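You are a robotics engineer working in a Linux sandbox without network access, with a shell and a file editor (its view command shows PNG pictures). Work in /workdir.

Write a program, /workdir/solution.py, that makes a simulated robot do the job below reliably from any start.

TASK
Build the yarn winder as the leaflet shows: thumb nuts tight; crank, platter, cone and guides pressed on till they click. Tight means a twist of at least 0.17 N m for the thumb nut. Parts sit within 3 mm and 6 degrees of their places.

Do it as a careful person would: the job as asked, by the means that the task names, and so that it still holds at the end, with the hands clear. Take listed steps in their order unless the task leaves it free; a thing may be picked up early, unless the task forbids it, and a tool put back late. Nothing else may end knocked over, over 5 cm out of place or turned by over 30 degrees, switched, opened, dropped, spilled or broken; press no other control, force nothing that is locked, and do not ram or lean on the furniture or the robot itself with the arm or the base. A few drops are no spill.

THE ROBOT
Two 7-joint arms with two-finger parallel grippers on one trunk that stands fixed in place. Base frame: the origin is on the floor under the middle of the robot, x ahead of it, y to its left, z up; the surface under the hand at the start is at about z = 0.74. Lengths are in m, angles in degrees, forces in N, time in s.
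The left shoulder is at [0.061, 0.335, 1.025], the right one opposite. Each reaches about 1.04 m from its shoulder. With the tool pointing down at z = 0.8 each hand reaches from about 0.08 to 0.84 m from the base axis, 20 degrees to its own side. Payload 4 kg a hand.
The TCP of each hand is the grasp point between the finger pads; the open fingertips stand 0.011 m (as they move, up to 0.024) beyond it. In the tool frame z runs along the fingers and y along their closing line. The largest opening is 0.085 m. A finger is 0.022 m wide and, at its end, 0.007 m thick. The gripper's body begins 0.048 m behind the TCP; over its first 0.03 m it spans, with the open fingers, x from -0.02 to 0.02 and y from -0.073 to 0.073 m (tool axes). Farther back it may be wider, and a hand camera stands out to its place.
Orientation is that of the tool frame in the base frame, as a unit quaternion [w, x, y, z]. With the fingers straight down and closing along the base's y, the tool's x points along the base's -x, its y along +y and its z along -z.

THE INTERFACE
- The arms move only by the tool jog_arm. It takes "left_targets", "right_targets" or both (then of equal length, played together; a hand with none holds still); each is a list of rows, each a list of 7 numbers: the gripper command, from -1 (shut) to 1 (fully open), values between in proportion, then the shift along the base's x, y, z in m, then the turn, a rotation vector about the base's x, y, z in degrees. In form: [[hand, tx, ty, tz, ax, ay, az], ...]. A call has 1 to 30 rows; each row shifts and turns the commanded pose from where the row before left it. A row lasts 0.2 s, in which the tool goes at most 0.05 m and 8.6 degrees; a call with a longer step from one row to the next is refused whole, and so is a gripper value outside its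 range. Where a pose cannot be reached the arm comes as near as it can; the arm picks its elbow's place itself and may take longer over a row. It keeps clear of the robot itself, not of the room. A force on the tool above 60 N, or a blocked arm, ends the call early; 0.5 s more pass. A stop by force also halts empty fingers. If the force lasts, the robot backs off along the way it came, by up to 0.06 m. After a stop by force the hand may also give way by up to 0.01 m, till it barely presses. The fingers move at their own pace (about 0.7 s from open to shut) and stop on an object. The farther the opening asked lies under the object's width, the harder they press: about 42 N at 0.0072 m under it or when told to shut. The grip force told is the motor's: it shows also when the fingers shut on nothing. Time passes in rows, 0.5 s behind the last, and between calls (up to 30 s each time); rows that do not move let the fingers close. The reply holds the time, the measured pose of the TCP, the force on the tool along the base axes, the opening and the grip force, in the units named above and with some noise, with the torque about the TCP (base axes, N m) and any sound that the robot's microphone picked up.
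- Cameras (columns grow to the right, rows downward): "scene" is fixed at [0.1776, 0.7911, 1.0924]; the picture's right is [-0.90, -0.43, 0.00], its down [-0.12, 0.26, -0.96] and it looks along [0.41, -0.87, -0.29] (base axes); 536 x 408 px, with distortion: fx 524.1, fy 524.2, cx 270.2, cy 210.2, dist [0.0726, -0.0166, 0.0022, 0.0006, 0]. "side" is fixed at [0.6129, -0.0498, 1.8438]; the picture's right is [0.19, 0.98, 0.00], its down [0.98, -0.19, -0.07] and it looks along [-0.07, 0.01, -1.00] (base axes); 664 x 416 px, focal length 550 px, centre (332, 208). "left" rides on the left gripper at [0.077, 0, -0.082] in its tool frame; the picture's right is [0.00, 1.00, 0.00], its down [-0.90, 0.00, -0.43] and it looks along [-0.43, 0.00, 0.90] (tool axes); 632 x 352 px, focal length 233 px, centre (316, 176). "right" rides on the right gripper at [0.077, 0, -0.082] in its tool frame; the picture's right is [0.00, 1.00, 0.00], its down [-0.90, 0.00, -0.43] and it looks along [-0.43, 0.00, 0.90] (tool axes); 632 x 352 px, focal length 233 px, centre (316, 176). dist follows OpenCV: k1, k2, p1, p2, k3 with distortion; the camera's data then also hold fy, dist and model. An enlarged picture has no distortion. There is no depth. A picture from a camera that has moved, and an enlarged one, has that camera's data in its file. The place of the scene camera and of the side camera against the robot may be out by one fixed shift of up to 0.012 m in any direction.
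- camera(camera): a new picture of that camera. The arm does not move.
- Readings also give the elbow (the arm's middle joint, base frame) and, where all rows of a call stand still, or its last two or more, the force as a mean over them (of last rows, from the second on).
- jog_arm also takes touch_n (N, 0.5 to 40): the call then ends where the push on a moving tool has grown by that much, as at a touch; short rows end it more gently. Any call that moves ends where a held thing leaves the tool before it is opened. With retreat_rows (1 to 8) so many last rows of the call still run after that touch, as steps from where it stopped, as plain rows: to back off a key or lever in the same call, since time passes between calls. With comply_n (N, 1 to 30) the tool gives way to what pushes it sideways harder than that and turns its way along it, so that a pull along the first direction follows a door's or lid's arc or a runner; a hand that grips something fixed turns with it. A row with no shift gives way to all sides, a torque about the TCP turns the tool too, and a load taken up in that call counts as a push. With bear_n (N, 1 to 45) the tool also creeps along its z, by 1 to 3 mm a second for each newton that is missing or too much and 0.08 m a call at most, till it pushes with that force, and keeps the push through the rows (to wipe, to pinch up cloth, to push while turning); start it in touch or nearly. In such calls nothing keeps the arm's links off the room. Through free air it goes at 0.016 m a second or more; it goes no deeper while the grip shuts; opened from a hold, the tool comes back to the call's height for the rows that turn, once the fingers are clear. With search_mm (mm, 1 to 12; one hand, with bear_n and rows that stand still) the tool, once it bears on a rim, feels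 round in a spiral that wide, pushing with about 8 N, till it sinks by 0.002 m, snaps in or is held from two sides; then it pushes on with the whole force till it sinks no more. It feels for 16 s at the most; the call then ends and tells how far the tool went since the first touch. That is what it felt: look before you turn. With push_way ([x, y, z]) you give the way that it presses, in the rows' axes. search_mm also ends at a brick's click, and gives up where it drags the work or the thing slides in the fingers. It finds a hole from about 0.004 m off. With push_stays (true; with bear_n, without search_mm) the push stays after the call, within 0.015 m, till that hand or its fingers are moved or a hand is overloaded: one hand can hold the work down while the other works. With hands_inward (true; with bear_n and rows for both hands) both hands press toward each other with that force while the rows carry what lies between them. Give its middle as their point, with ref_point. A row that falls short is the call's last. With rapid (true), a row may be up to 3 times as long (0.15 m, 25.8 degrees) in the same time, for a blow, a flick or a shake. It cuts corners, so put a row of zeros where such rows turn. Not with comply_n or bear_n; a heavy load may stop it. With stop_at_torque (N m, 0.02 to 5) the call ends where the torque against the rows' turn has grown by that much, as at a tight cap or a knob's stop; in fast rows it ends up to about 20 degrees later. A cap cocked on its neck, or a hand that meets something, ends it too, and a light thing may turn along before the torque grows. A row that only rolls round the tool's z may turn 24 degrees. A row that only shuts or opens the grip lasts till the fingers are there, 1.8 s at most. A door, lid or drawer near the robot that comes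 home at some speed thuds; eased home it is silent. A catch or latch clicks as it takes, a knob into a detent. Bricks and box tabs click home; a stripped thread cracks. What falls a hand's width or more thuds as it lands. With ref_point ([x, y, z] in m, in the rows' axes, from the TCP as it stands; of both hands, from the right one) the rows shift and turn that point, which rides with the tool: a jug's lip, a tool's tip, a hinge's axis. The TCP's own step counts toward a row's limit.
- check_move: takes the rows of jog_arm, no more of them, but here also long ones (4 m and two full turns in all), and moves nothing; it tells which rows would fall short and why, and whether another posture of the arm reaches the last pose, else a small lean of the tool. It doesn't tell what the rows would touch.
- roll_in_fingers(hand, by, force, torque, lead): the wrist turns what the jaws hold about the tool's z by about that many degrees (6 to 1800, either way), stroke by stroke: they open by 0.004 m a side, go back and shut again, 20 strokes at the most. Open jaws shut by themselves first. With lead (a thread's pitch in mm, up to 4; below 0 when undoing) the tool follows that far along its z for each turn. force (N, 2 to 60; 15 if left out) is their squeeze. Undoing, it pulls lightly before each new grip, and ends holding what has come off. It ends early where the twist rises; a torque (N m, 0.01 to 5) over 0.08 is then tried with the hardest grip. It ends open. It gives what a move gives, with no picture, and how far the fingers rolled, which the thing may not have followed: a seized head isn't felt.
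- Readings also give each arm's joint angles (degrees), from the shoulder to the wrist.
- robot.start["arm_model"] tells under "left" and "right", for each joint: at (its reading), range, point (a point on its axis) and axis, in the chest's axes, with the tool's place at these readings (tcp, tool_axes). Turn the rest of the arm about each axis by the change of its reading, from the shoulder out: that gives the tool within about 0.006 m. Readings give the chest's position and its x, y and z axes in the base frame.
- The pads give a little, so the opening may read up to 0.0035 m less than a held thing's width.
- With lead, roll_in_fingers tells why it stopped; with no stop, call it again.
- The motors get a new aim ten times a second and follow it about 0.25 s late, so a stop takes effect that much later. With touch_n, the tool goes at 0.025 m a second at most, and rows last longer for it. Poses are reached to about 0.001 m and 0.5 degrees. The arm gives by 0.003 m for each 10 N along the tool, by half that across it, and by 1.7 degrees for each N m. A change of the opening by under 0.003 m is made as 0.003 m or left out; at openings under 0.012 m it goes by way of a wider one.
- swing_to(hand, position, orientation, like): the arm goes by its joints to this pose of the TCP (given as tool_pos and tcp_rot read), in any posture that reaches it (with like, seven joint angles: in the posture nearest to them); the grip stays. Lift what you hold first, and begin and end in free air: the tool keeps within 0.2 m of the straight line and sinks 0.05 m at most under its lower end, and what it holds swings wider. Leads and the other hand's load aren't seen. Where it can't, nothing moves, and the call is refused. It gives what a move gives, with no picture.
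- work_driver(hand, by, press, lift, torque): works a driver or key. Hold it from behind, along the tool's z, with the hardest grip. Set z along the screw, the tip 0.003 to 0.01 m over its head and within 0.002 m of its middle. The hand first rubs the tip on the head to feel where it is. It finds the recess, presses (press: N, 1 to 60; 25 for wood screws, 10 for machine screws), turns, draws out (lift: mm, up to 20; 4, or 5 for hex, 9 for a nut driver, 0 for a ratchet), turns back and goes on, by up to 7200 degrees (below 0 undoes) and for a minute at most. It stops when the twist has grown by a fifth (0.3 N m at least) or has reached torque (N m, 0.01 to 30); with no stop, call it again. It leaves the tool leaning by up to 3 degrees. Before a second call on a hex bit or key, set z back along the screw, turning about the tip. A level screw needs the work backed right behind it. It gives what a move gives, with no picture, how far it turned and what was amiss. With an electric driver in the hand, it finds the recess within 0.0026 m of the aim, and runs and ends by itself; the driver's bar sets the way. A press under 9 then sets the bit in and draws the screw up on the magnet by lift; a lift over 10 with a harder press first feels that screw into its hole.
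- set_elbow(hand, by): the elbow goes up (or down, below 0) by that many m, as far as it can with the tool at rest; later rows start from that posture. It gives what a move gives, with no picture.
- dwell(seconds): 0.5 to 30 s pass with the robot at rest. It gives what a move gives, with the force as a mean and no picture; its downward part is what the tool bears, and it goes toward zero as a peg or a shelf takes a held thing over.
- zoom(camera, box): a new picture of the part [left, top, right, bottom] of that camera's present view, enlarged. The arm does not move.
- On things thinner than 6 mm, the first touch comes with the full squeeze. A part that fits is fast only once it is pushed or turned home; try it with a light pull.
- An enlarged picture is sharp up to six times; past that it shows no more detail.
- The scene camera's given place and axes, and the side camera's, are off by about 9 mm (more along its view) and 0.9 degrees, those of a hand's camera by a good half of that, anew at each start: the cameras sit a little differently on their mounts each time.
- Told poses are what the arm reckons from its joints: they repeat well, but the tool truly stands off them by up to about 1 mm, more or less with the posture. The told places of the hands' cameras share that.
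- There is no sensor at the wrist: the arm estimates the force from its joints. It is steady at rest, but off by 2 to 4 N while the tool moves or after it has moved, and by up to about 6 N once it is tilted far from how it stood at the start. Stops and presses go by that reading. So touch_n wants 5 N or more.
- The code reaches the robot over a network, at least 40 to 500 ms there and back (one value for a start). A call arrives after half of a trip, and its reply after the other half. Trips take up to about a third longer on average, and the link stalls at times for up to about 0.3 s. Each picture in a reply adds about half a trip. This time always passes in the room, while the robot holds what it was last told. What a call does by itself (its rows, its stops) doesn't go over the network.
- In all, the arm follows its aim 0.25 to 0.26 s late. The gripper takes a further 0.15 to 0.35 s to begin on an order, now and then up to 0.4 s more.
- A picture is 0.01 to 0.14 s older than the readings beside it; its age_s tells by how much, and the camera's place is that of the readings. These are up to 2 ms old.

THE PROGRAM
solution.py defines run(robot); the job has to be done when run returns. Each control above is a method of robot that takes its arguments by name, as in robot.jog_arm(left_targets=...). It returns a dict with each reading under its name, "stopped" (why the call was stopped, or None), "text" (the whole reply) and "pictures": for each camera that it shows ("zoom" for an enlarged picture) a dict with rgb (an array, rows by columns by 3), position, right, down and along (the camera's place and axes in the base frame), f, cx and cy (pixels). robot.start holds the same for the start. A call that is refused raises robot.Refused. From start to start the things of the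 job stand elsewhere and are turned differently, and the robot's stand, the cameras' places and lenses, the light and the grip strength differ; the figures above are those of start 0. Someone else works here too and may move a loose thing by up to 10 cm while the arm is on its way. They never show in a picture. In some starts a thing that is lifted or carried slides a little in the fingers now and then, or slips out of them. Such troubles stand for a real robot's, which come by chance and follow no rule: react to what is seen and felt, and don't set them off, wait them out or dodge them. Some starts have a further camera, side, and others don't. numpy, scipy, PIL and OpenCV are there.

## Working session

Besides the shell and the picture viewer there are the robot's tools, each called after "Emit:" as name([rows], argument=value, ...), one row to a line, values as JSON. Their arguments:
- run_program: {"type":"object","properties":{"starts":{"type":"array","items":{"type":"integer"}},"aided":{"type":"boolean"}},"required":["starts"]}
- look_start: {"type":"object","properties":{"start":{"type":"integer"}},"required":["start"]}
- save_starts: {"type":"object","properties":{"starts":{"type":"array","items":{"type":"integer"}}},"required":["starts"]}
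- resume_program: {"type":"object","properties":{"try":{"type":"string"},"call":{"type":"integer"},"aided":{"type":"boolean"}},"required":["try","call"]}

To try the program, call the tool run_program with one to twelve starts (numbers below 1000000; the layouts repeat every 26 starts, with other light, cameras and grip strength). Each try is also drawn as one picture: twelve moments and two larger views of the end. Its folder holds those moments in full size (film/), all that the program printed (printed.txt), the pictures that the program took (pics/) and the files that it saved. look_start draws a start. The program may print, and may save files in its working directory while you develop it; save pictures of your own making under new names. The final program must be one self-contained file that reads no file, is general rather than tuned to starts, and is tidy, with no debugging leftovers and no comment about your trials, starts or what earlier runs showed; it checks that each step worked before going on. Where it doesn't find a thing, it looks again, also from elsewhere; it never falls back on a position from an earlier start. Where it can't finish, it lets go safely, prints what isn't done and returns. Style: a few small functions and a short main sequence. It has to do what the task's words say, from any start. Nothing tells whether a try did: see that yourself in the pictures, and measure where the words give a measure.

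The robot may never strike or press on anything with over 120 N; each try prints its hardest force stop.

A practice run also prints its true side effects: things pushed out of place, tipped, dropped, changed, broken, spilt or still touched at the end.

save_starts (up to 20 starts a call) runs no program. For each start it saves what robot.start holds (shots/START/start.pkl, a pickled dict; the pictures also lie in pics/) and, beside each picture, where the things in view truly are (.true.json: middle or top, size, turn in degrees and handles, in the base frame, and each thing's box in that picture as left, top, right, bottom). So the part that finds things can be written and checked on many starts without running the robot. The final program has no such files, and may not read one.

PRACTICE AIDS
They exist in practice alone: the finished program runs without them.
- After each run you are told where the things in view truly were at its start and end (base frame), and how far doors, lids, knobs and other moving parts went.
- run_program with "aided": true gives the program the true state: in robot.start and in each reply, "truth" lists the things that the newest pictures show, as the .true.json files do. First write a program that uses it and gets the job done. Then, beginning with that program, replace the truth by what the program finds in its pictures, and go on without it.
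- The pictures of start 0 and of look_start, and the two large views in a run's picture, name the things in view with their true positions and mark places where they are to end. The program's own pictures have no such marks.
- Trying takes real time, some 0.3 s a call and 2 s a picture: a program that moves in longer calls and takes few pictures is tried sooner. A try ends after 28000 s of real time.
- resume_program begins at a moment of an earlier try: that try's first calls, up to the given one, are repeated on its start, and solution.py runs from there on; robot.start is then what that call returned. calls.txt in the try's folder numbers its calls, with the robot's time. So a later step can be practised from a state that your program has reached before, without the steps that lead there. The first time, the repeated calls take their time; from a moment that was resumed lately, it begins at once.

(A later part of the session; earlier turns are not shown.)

```bash
cd /workdir; ls; ls runs; wc -l src/*.py dev/*.py; cat runs/014_start3/log.txt | cut -c1-260 | head -150
```

```text
__pycache__
dev
pics
runs
shots
solution.py
src
start0
003_start0
004_start0
005_start0
006_start0
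006_start1
006_start12
006_start15
006_start2
006_start3
007_start0
007_start12
007_start15
007_start2
008_start1
008_start10
008_start11
008_start13
008_start14
008_start3
008_start4
008_start5
008_start6
008_start7
008_start8
008_start9
009_start1
009_start3
010_start1
010_start3
010_start5
011_start1
011_start12
011_start3
012_start3
013_start3
014_start3
   111 src/10_geometry.py
   153 src/20_kit.py
   155 src/30_vision.py
   146 src/40_hand.py
    79 src/50_calib.py
   103 src/60_search.py
   101 src/65_plan.py
    85 src/70_bench.py
   270 src/80_work.py
    49 dev/base.py
    21 dev/cal0.py
    35 dev/col.py
    14 dev/collect.py
    72 dev/dims.py
    52 dev/e1.py
    29 dev/e2.py
    52 dev/e3.py
    17 dev/e4.py
    51 dev/fit0.py
    45 dev/geo.py
    24 dev/geo2.py
    15 dev/geo3.py
    24 dev/grip0.py
    71 dev/harness.py
    16 dev/kin.py
     8 dev/mk.py
    13 dev/mont.py
    54 dev/off.py
     8 dev/pics.py
    25 dev/tplan.py
    11 dev/tr.py
    13 dev/tsearch.py
  1922 total
   # plan winding cone direct right 32 [-18.7, 0.0, 72.6] z[80.0, 0.0] t100.0 h180.0 1.78
256 848s swing_to l  -> [-60.7, 289.4, 247.9] t0.2 h-104.8 F [-1.2, -0.3, 1.4] T [-0.12, -0.3, -0.1] o85.3 g0  
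257 850s swing_to l  -> [-230.4, 431.0, 309.5] t0.1 h-90.0 F [1.1, -0.6, 0.4] T [0.03, 0.05, 0.0] o85.3 g0  
258 853s swing_to r  -> [-30.5, -438.4, 209.4] t8.0 h-87.2 F [-0.5, 0.5, 1.4] T [-0.23, -0.09, -0.01] o84.8 g0  
259 855s swing_to r  -> [59.3, -182.8, 66.9] t14.0 h-82.7 F [-0.7, 0.6, 1.4] T [-0.04, -0.05, 0.01] o84.8 g0  
260 856s jog_arm r rows=1 g1.00 [0.0, 0.0, 0.0] [0.0, 0.0, 0.0] -> [59.4, -182.4, 67.3] t14.1 h-82.5 F [-0.5, -0.3, 2.0] T [0.06, -0.13, 0.08] o84.8 g0  
   # confirm [144.5, -177.2, 4.5] z[-81.6, -7.7] t93.2 h-49.5
261 zoom r
   # follow winding cone [143.8, -169.4, 2.2] z[-81.1, -8.7] t91.9 h-57.1 0.99
262 858s jog_arm r rows=2 g0.06 [0.0, 0.0, 0.0] [0.0, 0.0, 0.0] -> [59.4, -182.5, 67.8] t14.1 h-82.5 F [-0.5, -0.3, 2.1] T [0.06, -0.12, 0.07] o44.8 g0  
263 859s jog_arm r rows=2 g0.06 [5.2, 5.0, -20.0] [0.4, 1.3, 1.0] -> [64.8, -177.9, 46.9] t12.7 h-81.3 F [-0.9, 1.1, 1.5] T [-0.09, -0.08, 0.05] o44.8 g0  
264 862s jog_arm r touch_n=8 rows=10 g0.06 [6.5, -1.3, -29.3] [0.0, 0.0, 0.0] -> [71.2, -178.7, 18.4] t12.7 h-81.3 F [0.3, 1.0, 1.6] T [-0.15, 0.11, 0.12] o44.8 g0  
265 863s jog_arm r rows=2 g-1.00 [0.0, 0.0, 0.0] [0.0, 0.0, 0.0] -> [71.2, -178.7, 18.9] t12.7 h-81.3 F [0.1, 0.8, 1.8] T [-0.16, 0.07, 0.11] o32.7 g47  
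266 866s jog_arm r rows=7 g-1.00 [-0.1, 0.3, 50.6] [0.1, -0.0, 0.1] -> [70.2, -178.3, 69.1] t12.7 h-81.3 F [-0.9, 0.7, -0.1] T [0.01, -0.19, -0.16] o32.7 g46  
267 zoom r
   # gauge [68.0, 0.5, 31.7] z[-79.9, -0.1] t100.1 h179.6
   # follow winding cone [69.2, -0.5, 31.9] z[-79.8, 0.5] t100.2 h-178.5 0.96
268 868s jog_arm r rows=6 g-1.00 [-1.0, 0.4, 150.2] [0.0, 0.0, 0.0] -> [69.2, -177.8, 218.2] t12.6 h-81.3 F [-1.8, 0.5, -0.4] T [-0.1, -0.23, -0.1] o32.7 g47  
269 871s swing_to r  -> [34.7, -120.4, 172.7] t42.4 h-4.1 F [-1.0, -1.0, 2.3] T [0.19, 0.03, 0.07] o32.7 g46  
270 874s swing_to r  -> [-17.2, 47.0, 219.1] t79.8 h60.0 F [-2.1, -1.1, 1.5] T [0.19, 0.13, 0.24] o32.7 g46  
271 875s jog_arm r rows=2 g-1.00 [0.0, -0.0, -34.4] [0.0, 0.0, -0.0] -> [-16.9, 46.1, 184.1] t79.8 h60.0 F [-1.9, 0.2, 2.7] T [0.15, 0.42, 0.27] o32.7 g47  
272 877s jog_arm r rows=5 g-1.00 [0.0, 0.0, -25.0] [0.0, 0.0, 0.0] -> [-16.9, 46.4, 159.5] t79.7 h60.0 F [-1.7, -0.5, 3.5] T [0.23, 0.52, 0.39] o32.7 g47  
273 zoom r
   # gauge [69.2, -0.5, 31.9] z[-79.8, 0.5] t100.2 h-178.5
   # follow winding cone [68.7, -0.5, 33.2] z[-79.3, 0.5] t100.7 h-169.2 0.92
274 camera r
   # base [0.0, 0.0, 0.0] z[0.0, 0.0] t0.0 h0.0 0.0
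275 879s jog_arm r rows=3 g-1.00 [-0.8, -0.2, -4.1] [0.2, 0.5, 1.8] -> [-18.0, 46.5, 155.8] t79.3 h62.0 F [-2.2, -1.6, 2.2] T [0.1, 0.32, 0.55] o32.7 g47  
276 881s jog_arm r touch_n=8 rows=17 g-1.00 [0.0, 0.0, -25.0] [0.0, 0.0, 0.0] -> [-17.1, 46.5, 151.4] t80.0 h61.8 F [-2.4, 0.4, 4.2] T [0.07, 0.33, 0.31] o32.7 g47 stopped in row 8 (right hand): TOUCH 
   # short 17.75
277 882s jog_arm r rows=2 g-1.00 [0.0, 0.0, 4.2] [0.0, 0.0, 0.0] -> [-17.7, 46.1, 155.2] t79.6 h61.9 F [-1.3, -0.4, 3.3] T [0.14, 0.58, 0.19] o32.7 g47  
278 884s jog_arm r rows=2 g-1.00 [0.8, -0.3, 0.0] [0.2, 0.7, 0.3] -> [-16.8, 46.0, 155.5] t78.8 h62.3 F [-1.6, -1.0, 1.9] T [0.04, 0.43, 0.36] o32.7 g46  
279 888s jog_arm r touch_n=8 rows=17 g-1.00 [0.0, 0.0, -25.0] [0.0, 0.0, 0.0] -> [-15.5, 46.2, 135.0] t79.3 h62.4 F [-1.1, -0.7, 4.5] T [0.1, 0.25, 0.42] o32.7 g47 stopped in row 17 (right hand): TOUCH 
   # short 1.35
280 889s jog_arm r rows=2 g0.06 [0.0, 0.0, 0.0] [0.0, 0.0, 0.0] -> [-16.6, 46.2, 134.5] t78.5 h62.5 F [-2.2, -0.8, 3.6] T [0.16, 0.44, 0.44] o45.1 g0  
281 891s jog_arm r rows=4 g0.06 [-44.6, 22.6, 9.5] [0.3, 0.7, 0.1] -> [-61.3, 68.5, 143.9] t78.1 h62.5 F [-1.3, -0.3, 3.1] T [-0.03, 0.48, 0.21] o45.1 g0  
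282 892s jog_arm r rows=2 g1.00 [0.0, 0.0, 0.0] [0.0, 0.0, 0.0] -> [-61.3, 68.4, 144.2] t77.9 h62.5 F [-1.3, 0.0, 2.3] T [0.05, 0.31, 0.05] o85.3 g0  
   # confirm [2.1, 37.1, 61.3] z[0.0, 0.0] t0.0 h-29.7
283 zoom r
   # follow winding cone [2.2, 36.9, 61.7] z[0.0, 0.0] t0.0 h-37.2 0.89
284 894s jog_arm r rows=3 g1.00 [-1.2, -0.3, 69.7] [0.2, 0.6, 0.0] -> [-62.4, 68.1, 213.5] t77.2 h62.4 F [-1.1, -0.7, 2.3] T [0.18, 0.42, 0.14] o85.3 g0  
285 897s swing_to r  -> [-31.0, 2.2, 170.8] t41.2 h2.3 F [0.4, -2.6, 1.0] T [0.21, 0.19, 0.07] o85.3 g0  
286 900s swing_to r  -> [2.0, 36.5, 225.4] t0.0 h-44.7 F [-0.9, 0.4, 0.6] T [-0.1, -0.25, -0.1] o85.3 g0  
287 902s jog_arm r rows=2 g-1.00 [0.0, 0.0, 0.0] [0.0, 0.0, 0.0] -> [2.0, 37.4, 225.2] t0.1 h-45.0 F [-0.8, -0.1, 0.1] T [0.02, -0.16, 0.05] o0.0 g38  
288 904s jog_arm r rows=5 g-1.00 [-0.0, 0.0, -40.0] [-0.0, -0.0, -0.0] -> [2.0, 36.5, 185.8] t0.1 h-45.0 F [-0.9, 0.7, 1.4] T [-0.06, -0.2, 0.03] o0.0 g38  
289 906s jog_arm r touch_n=8 rows=11 g-1.00 [0.0, 0.0, -15.0] [0.0, 0.0, 0.0] -> [2.7, 37.1, 175.0] t0.1 h-45.0 F [0.9, 0.4, 7.2] T [-0.07, 0.26, 0.18] o0.0 g37  
290 911s jog_arm r touch_n=20 rows=25 g-1.00 [0.4, 0.1, -24.5] [0.0, -0.1, 0.0] -> [2.7, 37.3, 175.1] t0.4 h-45.0 F [-0.2, -0.5, 2.5] T [0.1, -0.08, 0.09] o0.0 g37 stopped in row 19 (right hand): TOUCH 
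291 918s jog_arm r touch_n=32 rows=30 g-1.00 [0.0, -0.2, -29.1] [-0.2, 0.2, -0.0] -> [3.6, 37.8, 174.1] t0.1 h-45.1 F [-1.0, 0.2, 1.6] T [-0.04, -0.14, -0.07] o0.0 g37 heard: snap | stopped in row 30 (right hand): TOUCH ['heard']
292 919s jog_arm r rows=4 g-1.00 [-1.3, -0.8, 51.4] [-0.0, 0.1, 0.1] -> [1.5, 36.1, 224.1] t0.5 h-45.1 F [-0.9, 2.1, 0.7] T [-0.3, -0.15, 0.12] o0.0 g38  
293 921s jog_arm r rows=2 g1.00 [0.0, 0.0, 0.0] [0.0, 0.0, 0.0] -> [0.9, 35.5, 224.6] t0.6 h-45.1 F [-0.3, 1.1, -0.5] T [-0.14, -0.06, 0.03] o85.3 g0  
   # confirm [0.0, 37.0, 60.0] z[0.0, 0.0] t0.0 h-37.2
294 zoom r
   # follow winding cone [1.7, 36.5, 59.3] z[-0.0, -0.0] t0.0 h-42.0 0.93
== checkpoint placed winding cone 294
   # plan far yarn guide direct right 16 [5.1, 0.0, 110.3] z[-20.0, 0.0] t160.0 h180.0 0.16
295 925s swing_to r  -> [115.4, -151.9, 186.1] t10.6 h-55.0 F [-1.1, 1.1, 0.5] T [-0.18, -0.11, -0.02] o85.3 g0  
296 928s swing_to r  -> [74.8, -383.0, 141.5] t19.9 h-71.2 F [-0.5, 2.2, -0.1] T [-0.14, -0.03, -0.09] o85.3 g0  
297 929s jog_arm r rows=1 g1.00 [0.0, 0.0, 0.0] [0.0, 0.0, 0.0] -> [74.9, -382.8, 141.2] t20.0 h-71.2 F [-0.6, 2.1, -0.1] T [-0.13, -0.05, -0.08] o85.3 g0  
   # confirm [95.4, -375.4, -15.8] z[0.0, 0.0] t0.0 h-161.2
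298 zoom r
   # follow far yarn guide [96.0, -375.7, -15.7] z[0.0, 0.0] t0.0 h-157.9 0.96
299 931s jog_arm r rows=2 g-0.32 [0.0, 0.0, 0.0] [0.0, 0.0, 0.0] -> [74.5, -383.0, 141.5] t20.0 h-71.2 F [-0.2, 1.4, 1.0] T [-0.12, 0.08, -0.05] o28.9 g0  
300 932s jog_arm r rows=2 g-0.32 [7.4, 1.1, -18.7] [-0.0, 0.0, 3.3] -> [81.7, -381.4, 122.6] t19.8 h-67.8 F [-0.8, 0.5, 0.9] T [-0.09, -0.2, -0.09] o28.9 g0  
301 935s jog_arm r touch_n=8 rows=10 g-0.32 [9.5, 3.8, -28.2] [0.0, 0.0, 0.0] -> [92.0, -377.6, 94.6] t19.8 h-67.8 F [0.6, 1.8, -0.3] T [-0.19, -0.01, 0.01] o28.9 g0  
302 936s jog_arm r rows=2 g-1.00 [0.0, 0.0, 0.0] [0.0, 0.0, 0.0] -> [91.9, -377.5, 95.0] t20.0 h-67.8 F [0.4, 2.2, 0.2] T [-0.13, -0.01, 0.01] o15.7 g47  
303 938s jog_arm r rows=7 g-1.00 [0.6, 0.1, 50.4] [0.1, 0.1, 0.1] -> [92.4, -377.3, 146.0] t20.0 h-67.8 F [-0.9, 1.9, -0.6] T [-0.14, -0.18, -0.24] o15.7 g47  
304 zoom r
   # gauge [-33.6, 0.1, 105.6] z[20.0, -0.1] t160.0 h-179.9
   # follow far yarn guide [-32.7, -1.0, 106.2] z[20.0, 0.7] t160.0 h-179.8 0.93
305 941s swing_to r  -> [118.0, -133.6, 144.9] t18.5 h-62.6 F [0.4, 1.7, 1.0] T [-0.14, -0.11, -0.07] o15.7 g47  
306 943s swing_to r  -> [30.9, 120.0, 144.0] t20.0 h-59.8 F [-2.3, 2.4, 1.3] T [-0.3, -0.28, -0.07] o15.7 g47  
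307 945s jog_arm r rows=5 g-1.00 [0.0, 0.0, -25.0] [0.0, 0.0, -0.0] -> [31.2, 119.6, 118.9] t20.0 h-59.9 F [0.0, 1.5, -0.2] T [-0.17, -0.02, 0.0] o15.7 g47  
308 zoom r
   # gauge [-32.7, -1.0, 106.2] z[20.0, 0.7] t160.0 h-179.8
   # follow far yarn guide [-32.0, -1.1, 104.8] z[19.9, 0.9] t160.1 h179.9 0.77
309 camera r
   # base [1.3, 0.2, -0.7] z[0.0, -0.1] t0.1 h-0.0 0.99
310 948s jog_arm r rows=4 g-1.00 [1.1, 0.6, -6.3] [-0.3, -0.0, -0.3] -> [30.9, 119.9, 113.7] t20.0 h-59.9 F [-0.5, 2.2, 0.2] T [-0.33, 0.01, 0.14] o15.7 g47  
311 951s jog_arm r touch_n=8 rows=13 g-1.00 [0.0, 0.0, -19.0] [0.0, 0.0, 0.0] -> [31.3, 120.2, 99.9] t20.3 h-59.8 F [-1.9, 2.7, 7.2] T [-0.41, -0.01, -0.01] o15.7 g47  
   # short 2.46
312 956s jog_arm r touch_n=20 rows=24 g-1.00 [0.4, 0.4, -23.5] [0.5, -0.1, 0.3] -> [33.2, 121.7, 98.5] t21.5 h-59.9 F [-3.8, 1.0, 1.3] T [-0.19, -0.21, -0.1] o15.7 g46 heard: snap | stopped in row 22 (right hand): TOUCH ['heard']
313 958s jog_arm r rows=2 g-0.32 [0.0, 0.0, 0.0] [0.0, 0.0, 0.0] -> [34.4, 122.0, 98.1] t21.5 h-59.9 F [-1.7, 2.2, -0.3] T [-0.21, -0.27, -0.04] o29.2 g0  
314 959s jog_arm r rows=4 g-0.32 [-14.8, -8.6, 46.1] [0.0, 0.0, 0.0] -> [18.6, 113.8, 143.8] t21.5 h-59.9 F [-0.5, 2.4, -0.1] T [-0.15, -0.09, -0.19] o29.2 g0  
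315 961s jog_arm r rows=2 g1.00 [0.0, 0.0, 0.0] [0.0, 0.0, 0.0] -> [18.9, 113.9, 144.0] t21.5 h-59.9 F [-0.3, 2.4, 0.0] T [-0.15, -0.05, -0.2] o85.3 g0  
   # confirm [40.4, 126.4, -10.7] z[-1.1, -1.3] t1.7 h-149.8
316 zoom r
   # follow far yarn guide [35.5, 120.9, -15.8] z[0.0, 0.1] t0.1 h-149.8 0.82
== checkpoint placed far yarn guide 316
   # plan near yarn guide direct left 16 [-0.0, 0.0, 107.2] z[0.0, 0.0] t180.0 h180.0 0.0
317 963s jog_arm r rows=1 g1.00 [0.5, 0.8, 9.4] [0.0, 0.0, 0.0] -> [19.2, 114.8, 153.5] t21.5 h-59.9 F [-1.0, 0.9, 0.0] T [-0.13, -0.11, -0.07] o85.3 g0  
318 965s swing_to r  -> [26.7, -325.8, 258.9] t10.8 h-75.8 F [0.0, 2.2, 0.8] T [-0.36, 0.1, 0.01] o85.3 g0  
319 968s swing_to r  -> [-228.3, -550.0, 310.0] t0.3 h-89.9 F [-0.1, 1.7, 0.3] T [-0.2, -0.01, 0.06] o85.3 g0  
320 970s swing_to l  -> [-53.1, 432.9, 256.4] t0.3 h-86.7 F [1.1, 0.7, 0.2] T [-0.19, 0.05, -0.02] o85.3 g0  
321 972s swing_to l  -> [95.7, 374.7, 139.6] t0.3 h-83.3 F [-0.6, -0.3, 0.3] T [-0.16, -0.17, -0.13] o85.3 g0  
322 972s jog_arm l rows=1 g1.00 [0.0, 0.0, 0.0] [0.0, 0.0, 0.0] -> [95.5, 374.7, 140.7] t0.1 h-83.3 F [-0.6, -0.8, 0.3] T [-0.05, -0.16, -0.17] o85.3 g0  
   # confirm [95.5, 375.2, -16.7] z[0.0, 0.0] t0.0 h-173.2
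323 zoom l
   # follow near yarn guide [94.9, 375.1, -15.6] z[0.0, 0.0] t0.0 h-165.3 0.89
324 975s jog_arm l rows=2 g-0.32 [0.0, 0.0, 0.0] [0.0, 0.0, 0.0] -> [95.6, 374.7, 140.8] t0.1 h-83.3 F [-0.6, -0.4, 0.5] T [-0.1, -0.15, -0.18] o28.9 g0  
325 976s jog_arm l rows=2 g-0.32 [-0.6, -0.1, -18.9] [-0.0, 0.0, 7.9] -> [95.1, 375.9, 121.2] t0.2 h-75.2 F [-0.2, 0.0, 2.0] T [-0.08, -0.15, 0.0] o28.9 g0  
326 978s jog_arm l touch_n=8 rows=10 g-0.32 [-0.0, -0.0, -30.0] [0.0, 0.0, 0.0] -> [95.2, 374.8, 91.6] t0.2 h-75.2 F [-0.1, -0.2, 1.0] T [-0.05, -0.09, 0.04] o28.9 g0  
327 980s jog_arm l rows=2 g-1.00 [0.0, 0.0, 0.0] [0.0, 0.0, 0.0] -> [95.2, 375.0, 91.5] t0.1 h-75.2 F [-0.6, 0.2, 1.0] T [-0.08, -0.13, 0.04] o15.1 g46  
328 982s jog_arm l rows=6 g-1.00 [0.3, -0.0, 49.8] [-0.0, 0.1, 0.1] -> [95.3, 374.9, 142.0] t0.2 h-75.2 F [0.8, -1.7, -0.4] T [0.14, -0.01, -0.11] o15.1 g46  
329 zoom l
   # gauge [-0.1, -0.1, 107.0] z[-0.1, -0.0] t179.9 h-179.9
   # follow near yarn guide [-0.6, -0.6, 106.9] z[0.3, 0.3] t179.6 h-179.8 0.96
330 985s swing_to l  -> [-36.0, 121.3, 140.4] t0.3 h-104.7 F [-0.4, -0.5, -1.1] T [-0.03, -0.11, -0.07] o15.1 g47  
331 986s jog_arm l rows=5 g-1.00 [0.0, 0.0, -25.0] [-0.0, -0.0, -0.0] -> [-35.8, 122.4, 115.1] t0.4 h-104.8 F [0.0, -0.7, 0.1] T [-0.05, 0.03, 0.1] o15.1 g47  
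332 zoom l
   # gauge [-0.6, -0.6, 106.9] z[0.3, 0.3] t179.6 h-179.8
   # follow near yarn guide [-1.4, -0.5, 107.2] z[0.7, 0.3] t179.3 h-179.9 0.86
333 camera l
   # base [0.2, -0.1, -0.0] z[0.0, 0.1] t0.1 h-0.0 0.72
334 988s jog_arm l rows=3 g-1.00 [0.4, -0.0, -3.8] [-0.1, -0.4, -0.1] -> [-35.8, 122.3, 111.5] t0.4 h-104.8 F [0.5, -0.9, 0.1] T [0.09, 0.13, 0.1] o15.1 g47  
335 991s jog_arm l touch_n=8 rows=13 g-1.00 [0.0, 0.0, -19.0] [0.0, 0.0, 0.0] -> [-35.8, 122.2, 95.9] t0.8 h-104.8 F [-0.2, -0.8, 7.4] T [0.19, 0.41, 0.01] o15.1 g46  
   # short 0.7
336 995s jog_arm l touch_n=20 rows=26 g-1.00 [-0.0, 0.1, -25.3] [0.1, -0.1, 0.1] -> [-33.5, 121.9, 94.2] t1.4 h-104.8 F [-2.6, 0.2, 1.8] T [0.12, 0.17, -0.04] o15.1 g47 heard: snap | stopped in row 13 (left hand): TOUCH ['heard']
337 997s jog_arm l rows=2 g-0.32 [0.0, 0.0, 0.0] [0.0, 0.0, 0.0] -> [-33.6, 121.9, 94.2] t1.6 h-104.8 F [0.9, -1.5, -0.3] T [0.11, 0.15, -0.06] o28.9 g0  
338 998s jog_arm l rows=4 g-0.32 [-1.3, 0.6, 50.0] [-0.1, -0.1, -0.0] -> [-33.3, 121.9, 144.5] t1.6 h-104.8 F [2.0, -0.9, 0.2] T [-0.05, 0.19, -0.14] o28.9 g0  
339 1000s jog_arm l rows=2 g1.00 [0.0, 0.0, 0.0] [0.0, 0.0, 0.0] -> [-33.3, 121.9, 144.2] t1.6 h-104.8 F [1.7, -1.0, 0.1] T [-0.02, 0.15, -0.14] o85.3 g0  
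   # confirm [-32.3, 121.7, -13.0] z[-0.8, 0.0] t0.8 h165.1
340 zoom l
   # follow near yarn guide [-34.8, 121.8, -13.5] z[-0.8, 0.2] t0.8 h154.3 0.88
== checkpoint placed near yarn guide 340
341 1003s swing_to l  -> [-231.0, 430.7, 309.3] t0.1 h-90.1 F [1.3, -0.4, 0.4] T [0.03, 0.16, 0.03] o85.3 g0  
== checkpoint end 341
```

```bash
cd /workdir; cat src/10_geometry.py src/20_kit.py
```

```text
"""Builds the yarn winder in the order of its leaflet.

The hand cameras are calibrated on the winder's base. Each part is then found by its colour, located by
fitting its outline, picked up, measured again in the fingers and set on its seat. A part that lies badly
is first stood up on a free spot. Poses are 4 x 4 matrices in m; the kit's drawings are in mm.
"""
from dataclasses import dataclass, field, replace
from functools import cache
from itertools import product

import cv2
import numpy as np
from numpy.linalg import inv, norm
from scipy.optimize import least_squares
from scipy.spatial import ConvexHull
from scipy.spatial.transform import Rotation

MM = 0.001
UP = np.array([0.0, 0.0, 1.0])


class Setback(Exception):
    """A step did not work out; it can be tried again."""


# ---------------------------------------------------------------- geometry

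def frame(shift=(0, 0, 0), turn=(0, 0, 0)):
    """The pose with this origin and this rotation vector (degrees)."""
    pose = np.eye(4)
    pose[:3, :3] = cv2.Rodrigues(np.radians(turn))[0]
    pose[:3, 3] = shift
    return pose


def spin(degrees):
    return frame(turn=(0, 0, degrees))


def pitch(degrees):
    return frame(turn=(0, degrees, 0))


def nudged(pose, shift=(0, 0, 0), turn=(0, 0, 0)):
    """The pose shifted, and turned about its own origin, in the axes that it is given in."""
    return frame(pose[:3, 3] + shift, turn) @ frame(-pose[:3, 3]) @ pose


def turn_between(start, end):
    return Rotation.from_matrix(end[:3, :3] @ start[:3, :3].T).as_rotvec(degrees=True)


def tilt(pose):
    return np.degrees(np.arccos(np.clip(pose[2, 2], -1, 1)))


def heading(vector):
    return np.degrees(np.arctan2(vector[1], vector[0]))


def wrapped(angle, period=360):
    return (angle + period / 2) % period - period / 2


def apply(pose, points):
    return np.asarray(points) @ pose[:3, :3].T + pose[:3, 3]


def lathe(*profile, x=0, y=0):
    """The corners of a convex body of revolution, from (radius, height) pairs in mm."""
    angles = np.linspace(0, 2 * np.pi, 36, endpoint=False)
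    return MM * np.array([(x + r * np.cos(a), y + r * np.sin(a), z) for r, z in profile for a in angles])


def block(xs, ys, zs):
    return MM * np.array(list(product(xs, ys, zs)), float)


def slab(half_outline, zs):
    """The corners of a prism that is symmetric in y, from the (x, y) points of one half in mm."""
    return MM * np.array([(x, side * y, z) for x, y in half_outline for side in (-1, 1) for z in zs], float)


class Hull:
    """A convex obstacle."""

    def __init__(self, corners):
        self.low, self.high = corners.min(0), corners.max(0)
        self.faces = np.unique(ConvexHull(corners).equations.round(5), axis=0)


def clearance(points, hulls, enough=0.04):
    """About the least distance from the points to the hulls, up to enough; below 0 inside one."""
    least, low, high = enough, points.min(0), points.max(0)
    for hull in hulls:
        if max((hull.low - high).max(), (low - hull.high).max()) < least:
            near = points[np.maximum(hull.low - points, points - hull.high).max(1) < least]
            least = (near @ hull.faces[:, :3].T + hull.faces[:, 3]).max(1).min(initial=least)
    return least


def skin(solid, spacing):
    """Points spread over the surface of a convex solid."""
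    points = []
    for corners in solid[ConvexHull(solid).simplices]:
        n = int(np.ptp(corners, axis=0).max() / spacing * 1.5) + 1
        points += [np.array([i, j, n - i - j]) @ corners / n for i in range(n + 1) for j in range(n + 1 - i)]
    points = np.array(points)
    kept = np.unique(np.round(points / spacing), axis=0, return_index=True)[1]
    return np.vstack([points[kept], solid[::1 + len(solid) // 20]])

# ---------------------------------------------------------------- the kit

# Colours as ranges of hue (degrees), saturation and value, after white balance on the board.
BOARD_RGB = np.array([100.0, 110.0, 116.0])
RED = (-14, 14, 0.40, 1, 15, 999)
BLUE = (207, 232, 0.42, 1, 15, 999)
YELLOW = (41, 62, 0.52, 1, 30, 999)
BRASS = (37, 56, 0.52, 1, 25, 999)
GLINT = (46, 70, 0.25, 1, 190, 999)
PINK = (-42, -14, 0.35, 1, 25, 999)
CREAM = (10, 80, 0, 0.24, 125, 999)
STEEL = (0, 360, 0, 0.075, 105, 999)
CHARCOAL = (0, 360, 0, 0.10, 0, 95)
BLACK = (0, 360, 0, 0.30, 0, 48)
BEECH = (20, 33, 0.46, 1, 50, 999)


@dataclass
class Grip:
    """Where a part is pinched: along an upright line between two heights (mm, in the part's axes)."""
    width: float
    heights: tuple
    at: tuple = (0, 0)
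    spins: tuple = (0,)  # directions in which the hand may stand; a round part needs only one


@dataclass(eq=False)
class Part:
    """A part's drawing and seat, and where it was last seen."""
    name: str
    colours: list
    body: list  # convex solids
    grips: list = ()
    seat: np.ndarray = None  # its final pose, from the middle of the base's top
    lead_in: float = 0  # how far above its seat it meets its pin or hole
    rests: list = ()  # the ways in which it can lie, the likeliest first
    stands: list = None  # the ways in which it may be set down, if not all of those
    detail: list = None  # a finer drawing than the body, where there is one
    holes: list = ()  # the rims of the holes in its top
    faces: list = ()  # flat tops whose edges show from above, each in convex pieces
    flanks: list = field(default_factory=list)  # solids against which the outline is not to be trusted
    paint: list = None  # pairs of colours and solids, unless it is of one colour all over; it is spotted by the first
    teeth: int = 0
    round: bool = True
    fastening: str = None  # "thread" or "snap"
    play: float = 2.5 * MM  # how far above its seat it may stop before it is fastened
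    pose: np.ndarray = None
    seated: bool = False

    def __post_init__(self):
        self.detail, self.stands = self.detail or self.body, self.stands or self.rests
        self.corners = np.vstack(self.body)
        self.middle = (self.corners.min(0) + self.corners.max(0)) / 2
        self.radius = norm(self.corners - self.middle, axis=1).max()
        self.skin = np.vstack([skin(solid, 8 * MM) for solid in self.body])
        self.patches = [(colours, np.vstack([skin(solid, 5 * MM) for solid in solids]))
                        for colours, solids in self.paint or [(self.colours, self.body)]]
        self.marks = self.patches[0][1]


def tipped(*angles):
    return [pitch(angle) for angle in angles]


def place(x, y, z, angle=0):
    return frame(MM * np.array([x, y, z]), angle * UP)


def gear(name, colour, teeth, y, rests, shaft=True):
    """A gear of module 3 with a hub and, on two of them, a shaft."""
    r = 1.5 * teeth
    tooth = slab([(r - 3.5, 2.5), (r, 1.87), (r + 2.68, 0.67)], (0, 10))
    top = [lathe((10.5, 0), (10.5, 19.5), (10.1, 19.9))] + [lathe((6.95, 0), (6.95, 48.9), (5.9, 50))] * shaft
    wheel = [lathe((r - 3.28, 0), (r - 3.28, 10))] + [apply(spin(360 * k / teeth), tooth) for k in range(teeth)]
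    grips = [Grip(14, (21, 49))] if shaft else [Grip(21, (11, 19.5)), Grip(2 * r + 4, (0, 10))]
    return Part(name, [colour], [lathe((r + 2, 0), (r + 2, 10))] + top, grips, place(0, y, 2), 18 * MM, rests,
                detail=wheel + top, faces=[[solid[solid[:, 2] > 0] for solid in wheel]],
                holes=[] if shaft else [lathe((3.25, 19.9))], teeth=teeth)


def gear_plate():
    holes = [lathe((r, 6), y=y) for y, r in ((-96, 3.8), (-42, 7.8), (55, 7.8), (96, 3.8))]
    grips = [Grip(40, (0, 6), (0, y), (90, 270)) for y in (0, -20, 20)]
    body = [block((-20, 20), (-110, 110), (0, 6))]
    return Part("gear plate", [STEEL], body, grips, place(0, -18, 22), 30 * MM, [place(0, 0, 12), place(0, 0, 0)],
                detail=[block((-20, 20), (-110, 110), (5.8, 6))], holes=holes, flanks=body, round=False)


def thumb_nut(name, y):
    return Part(name, [BRASS, GLINT], [lathe((12.2, 4), (12.2, 14)), lathe((7, 0), (7, 4))], [Grip(24.5, (4, 14))],
                place(0, y, 28), 14 * MM, tipped(0, 22, 100), faces=[[lathe((12, 14))]], holes=[lathe((3.3, 14))],
                fastening="thread", play=10 * MM)


def crank():
    hub = lathe((11.9, 0), (11.9, 12.2))
    arm = slab([(-11.9, 7.4), (-6, 12.3), (49, 8.4), (52.8, 7.4), (55.1, 3.3)], (12.2, 18.7))
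    knob = lathe((4.3, 18.7), (9.7, 35.4), (9.15, 47.7), (7.1, 49.8), x=45.4)
    rests = [frame(turn=(side * angle, 0, 0)) for angle in (90, 70, 110) for side in (-1, 1)] + tipped(16)
    grips = [Grip(67, (4, 18.5), (21.6, 0), (90, 270)), Grip(24, (2, 18), spins=(0, 180)),
             Grip(19.2, (33, 48), (45.4, 0), range(0, 360, 30)), Grip(24, (-9, 6), spins=(90, 270))]
    return Part("crank", [CHARCOAL, BLACK, BEECH], [hub, arm, knob], grips,
                place(0, -60, 40, -90), 12 * MM, rests, rests[:2], paint=[([BEECH], [knob]), ([CHARCOAL, BLACK], [hub, arm])], round=False,
                fastening="snap", play=5 * MM)


def platter():
    body = [lathe((30, 14), (30, 19), (29, 20)), lathe((9, 20), (9, 36), (8, 38)), lathe((12, 0), (12, 14))]
    return Part("platter", [CREAM], body, [Grip(18, (21, 36))], place(0, 37, 40), 12 * MM, tipped(0, 14, 30, 141),
                faces=[[lathe((29.3, 19.8))], [lathe((8, 38))]], fastening="snap", play=5 * MM)


def winding_cone():
    body = [lathe((19.1, 0), (19.1, 18.5)), lathe((18.5, 18.5), (13.3, 81.2)),
            lathe((13.3, 81.2), (15.6, 86), (14.8, 87.8), (13.6, 90.1))]
    return Part("winding cone", [PINK], body, [Grip(32, (52, 87)), Grip(36, (20, 50))], place(0, 37, 60), 18 * MM, tipped(93, 0, 180),
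                fastening="snap", play=5 * MM)


def yarn_guide(name, x):
    head = [lathe((4.95, 97), (8, 102.5), (8, 105.7), (7.4, 106.8)), lathe((5.9, 86.2), (8, 89.2), (8, 92.1), (4.95, 97))]
    return Part(name, [CREAM, STEEL], head + [lathe((4, 0), (4, 86.2))], [Grip(16, (88, 105))], place(x, 122, -12), 12 * MM,
                tipped(0, 87.5), tipped(87.5), paint=[([CREAM, STEEL], head)], fastening="snap", play=7 * MM)


def kit():
    """The parts in the order of the leaflet."""
    return [gear("idler gear", YELLOW, 14, -2.5, tipped(0, 15, 45, 90, 144, 180), shaft=False),
            gear("small gear", RED, 12, 37, tipped(0, 17, 104)),
            gear("large gear", BLUE, 24, -60, tipped(0, 12, 45, 129)),
            gear_plate(), thumb_nut("left thumb nut", 78), thumb_nut("right thumb nut", -114),
            crank(), platter(), winding_cone(), yarn_guide("far yarn guide", 36), yarn_guide("near yarn guide", -36)]


BASE = Part("base", [CREAM], [block((-59.8, 59.8), (-139.8, 139.8), (-1, -0.8))], round=False,
            holes=[lathe((4.6, -0.5), x=x, y=122) for x in (-36, 36)], flanks=[block((-60, 60), (-140, 140), (-16, -1))])

# What stands round the base, from the middle of its top.
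TABLE_Z, BOARD_Z = -26 * MM, -16 * MM
BOARD = block((-115, 185), (-430, 430), (-60, -16))
LEAFLET = Hull(MM * np.array([(x, y, z) for x, z in ((182, -26), (372, 242), (400, 242), (400, -26)) for y in (-250, 250)]))
WORKING_AREA = Hull(block((-300, 340), (-580, 600), (-50, 50)))
FIXTURES = [LEAFLET] + [Hull(solid) for solid in (
    BOARD,
    block((-330, 400), (-900, 600), (-90, -26)),  # table
    block((-60, 60), (-140, 140), (-20, 0)),  # base
    block((-115, 55), (-605, -505), (-30, -4)),  # tray
    block((-37, -13), (-362, -354), (-20, -4)),  # the crank's rest
    *[block((110, 160), (y - 7, y + 7), (-20, -4)) for y in (-81, 65)],  # the plate's rests
    *[lathe((12, -20), (12, 0), x=95, y=y) for y in (-375, 375)],  # the guides' holders
    *[lathe((4, -5), (4, 20), y=y) for y in (-60, -2.5, 37)],  # pins
    *[lathe((r, -5), (r, z), y=y) for y in (-114, 78) for r, z in ((7, 22), (3, 42))],  # studs
)]
```

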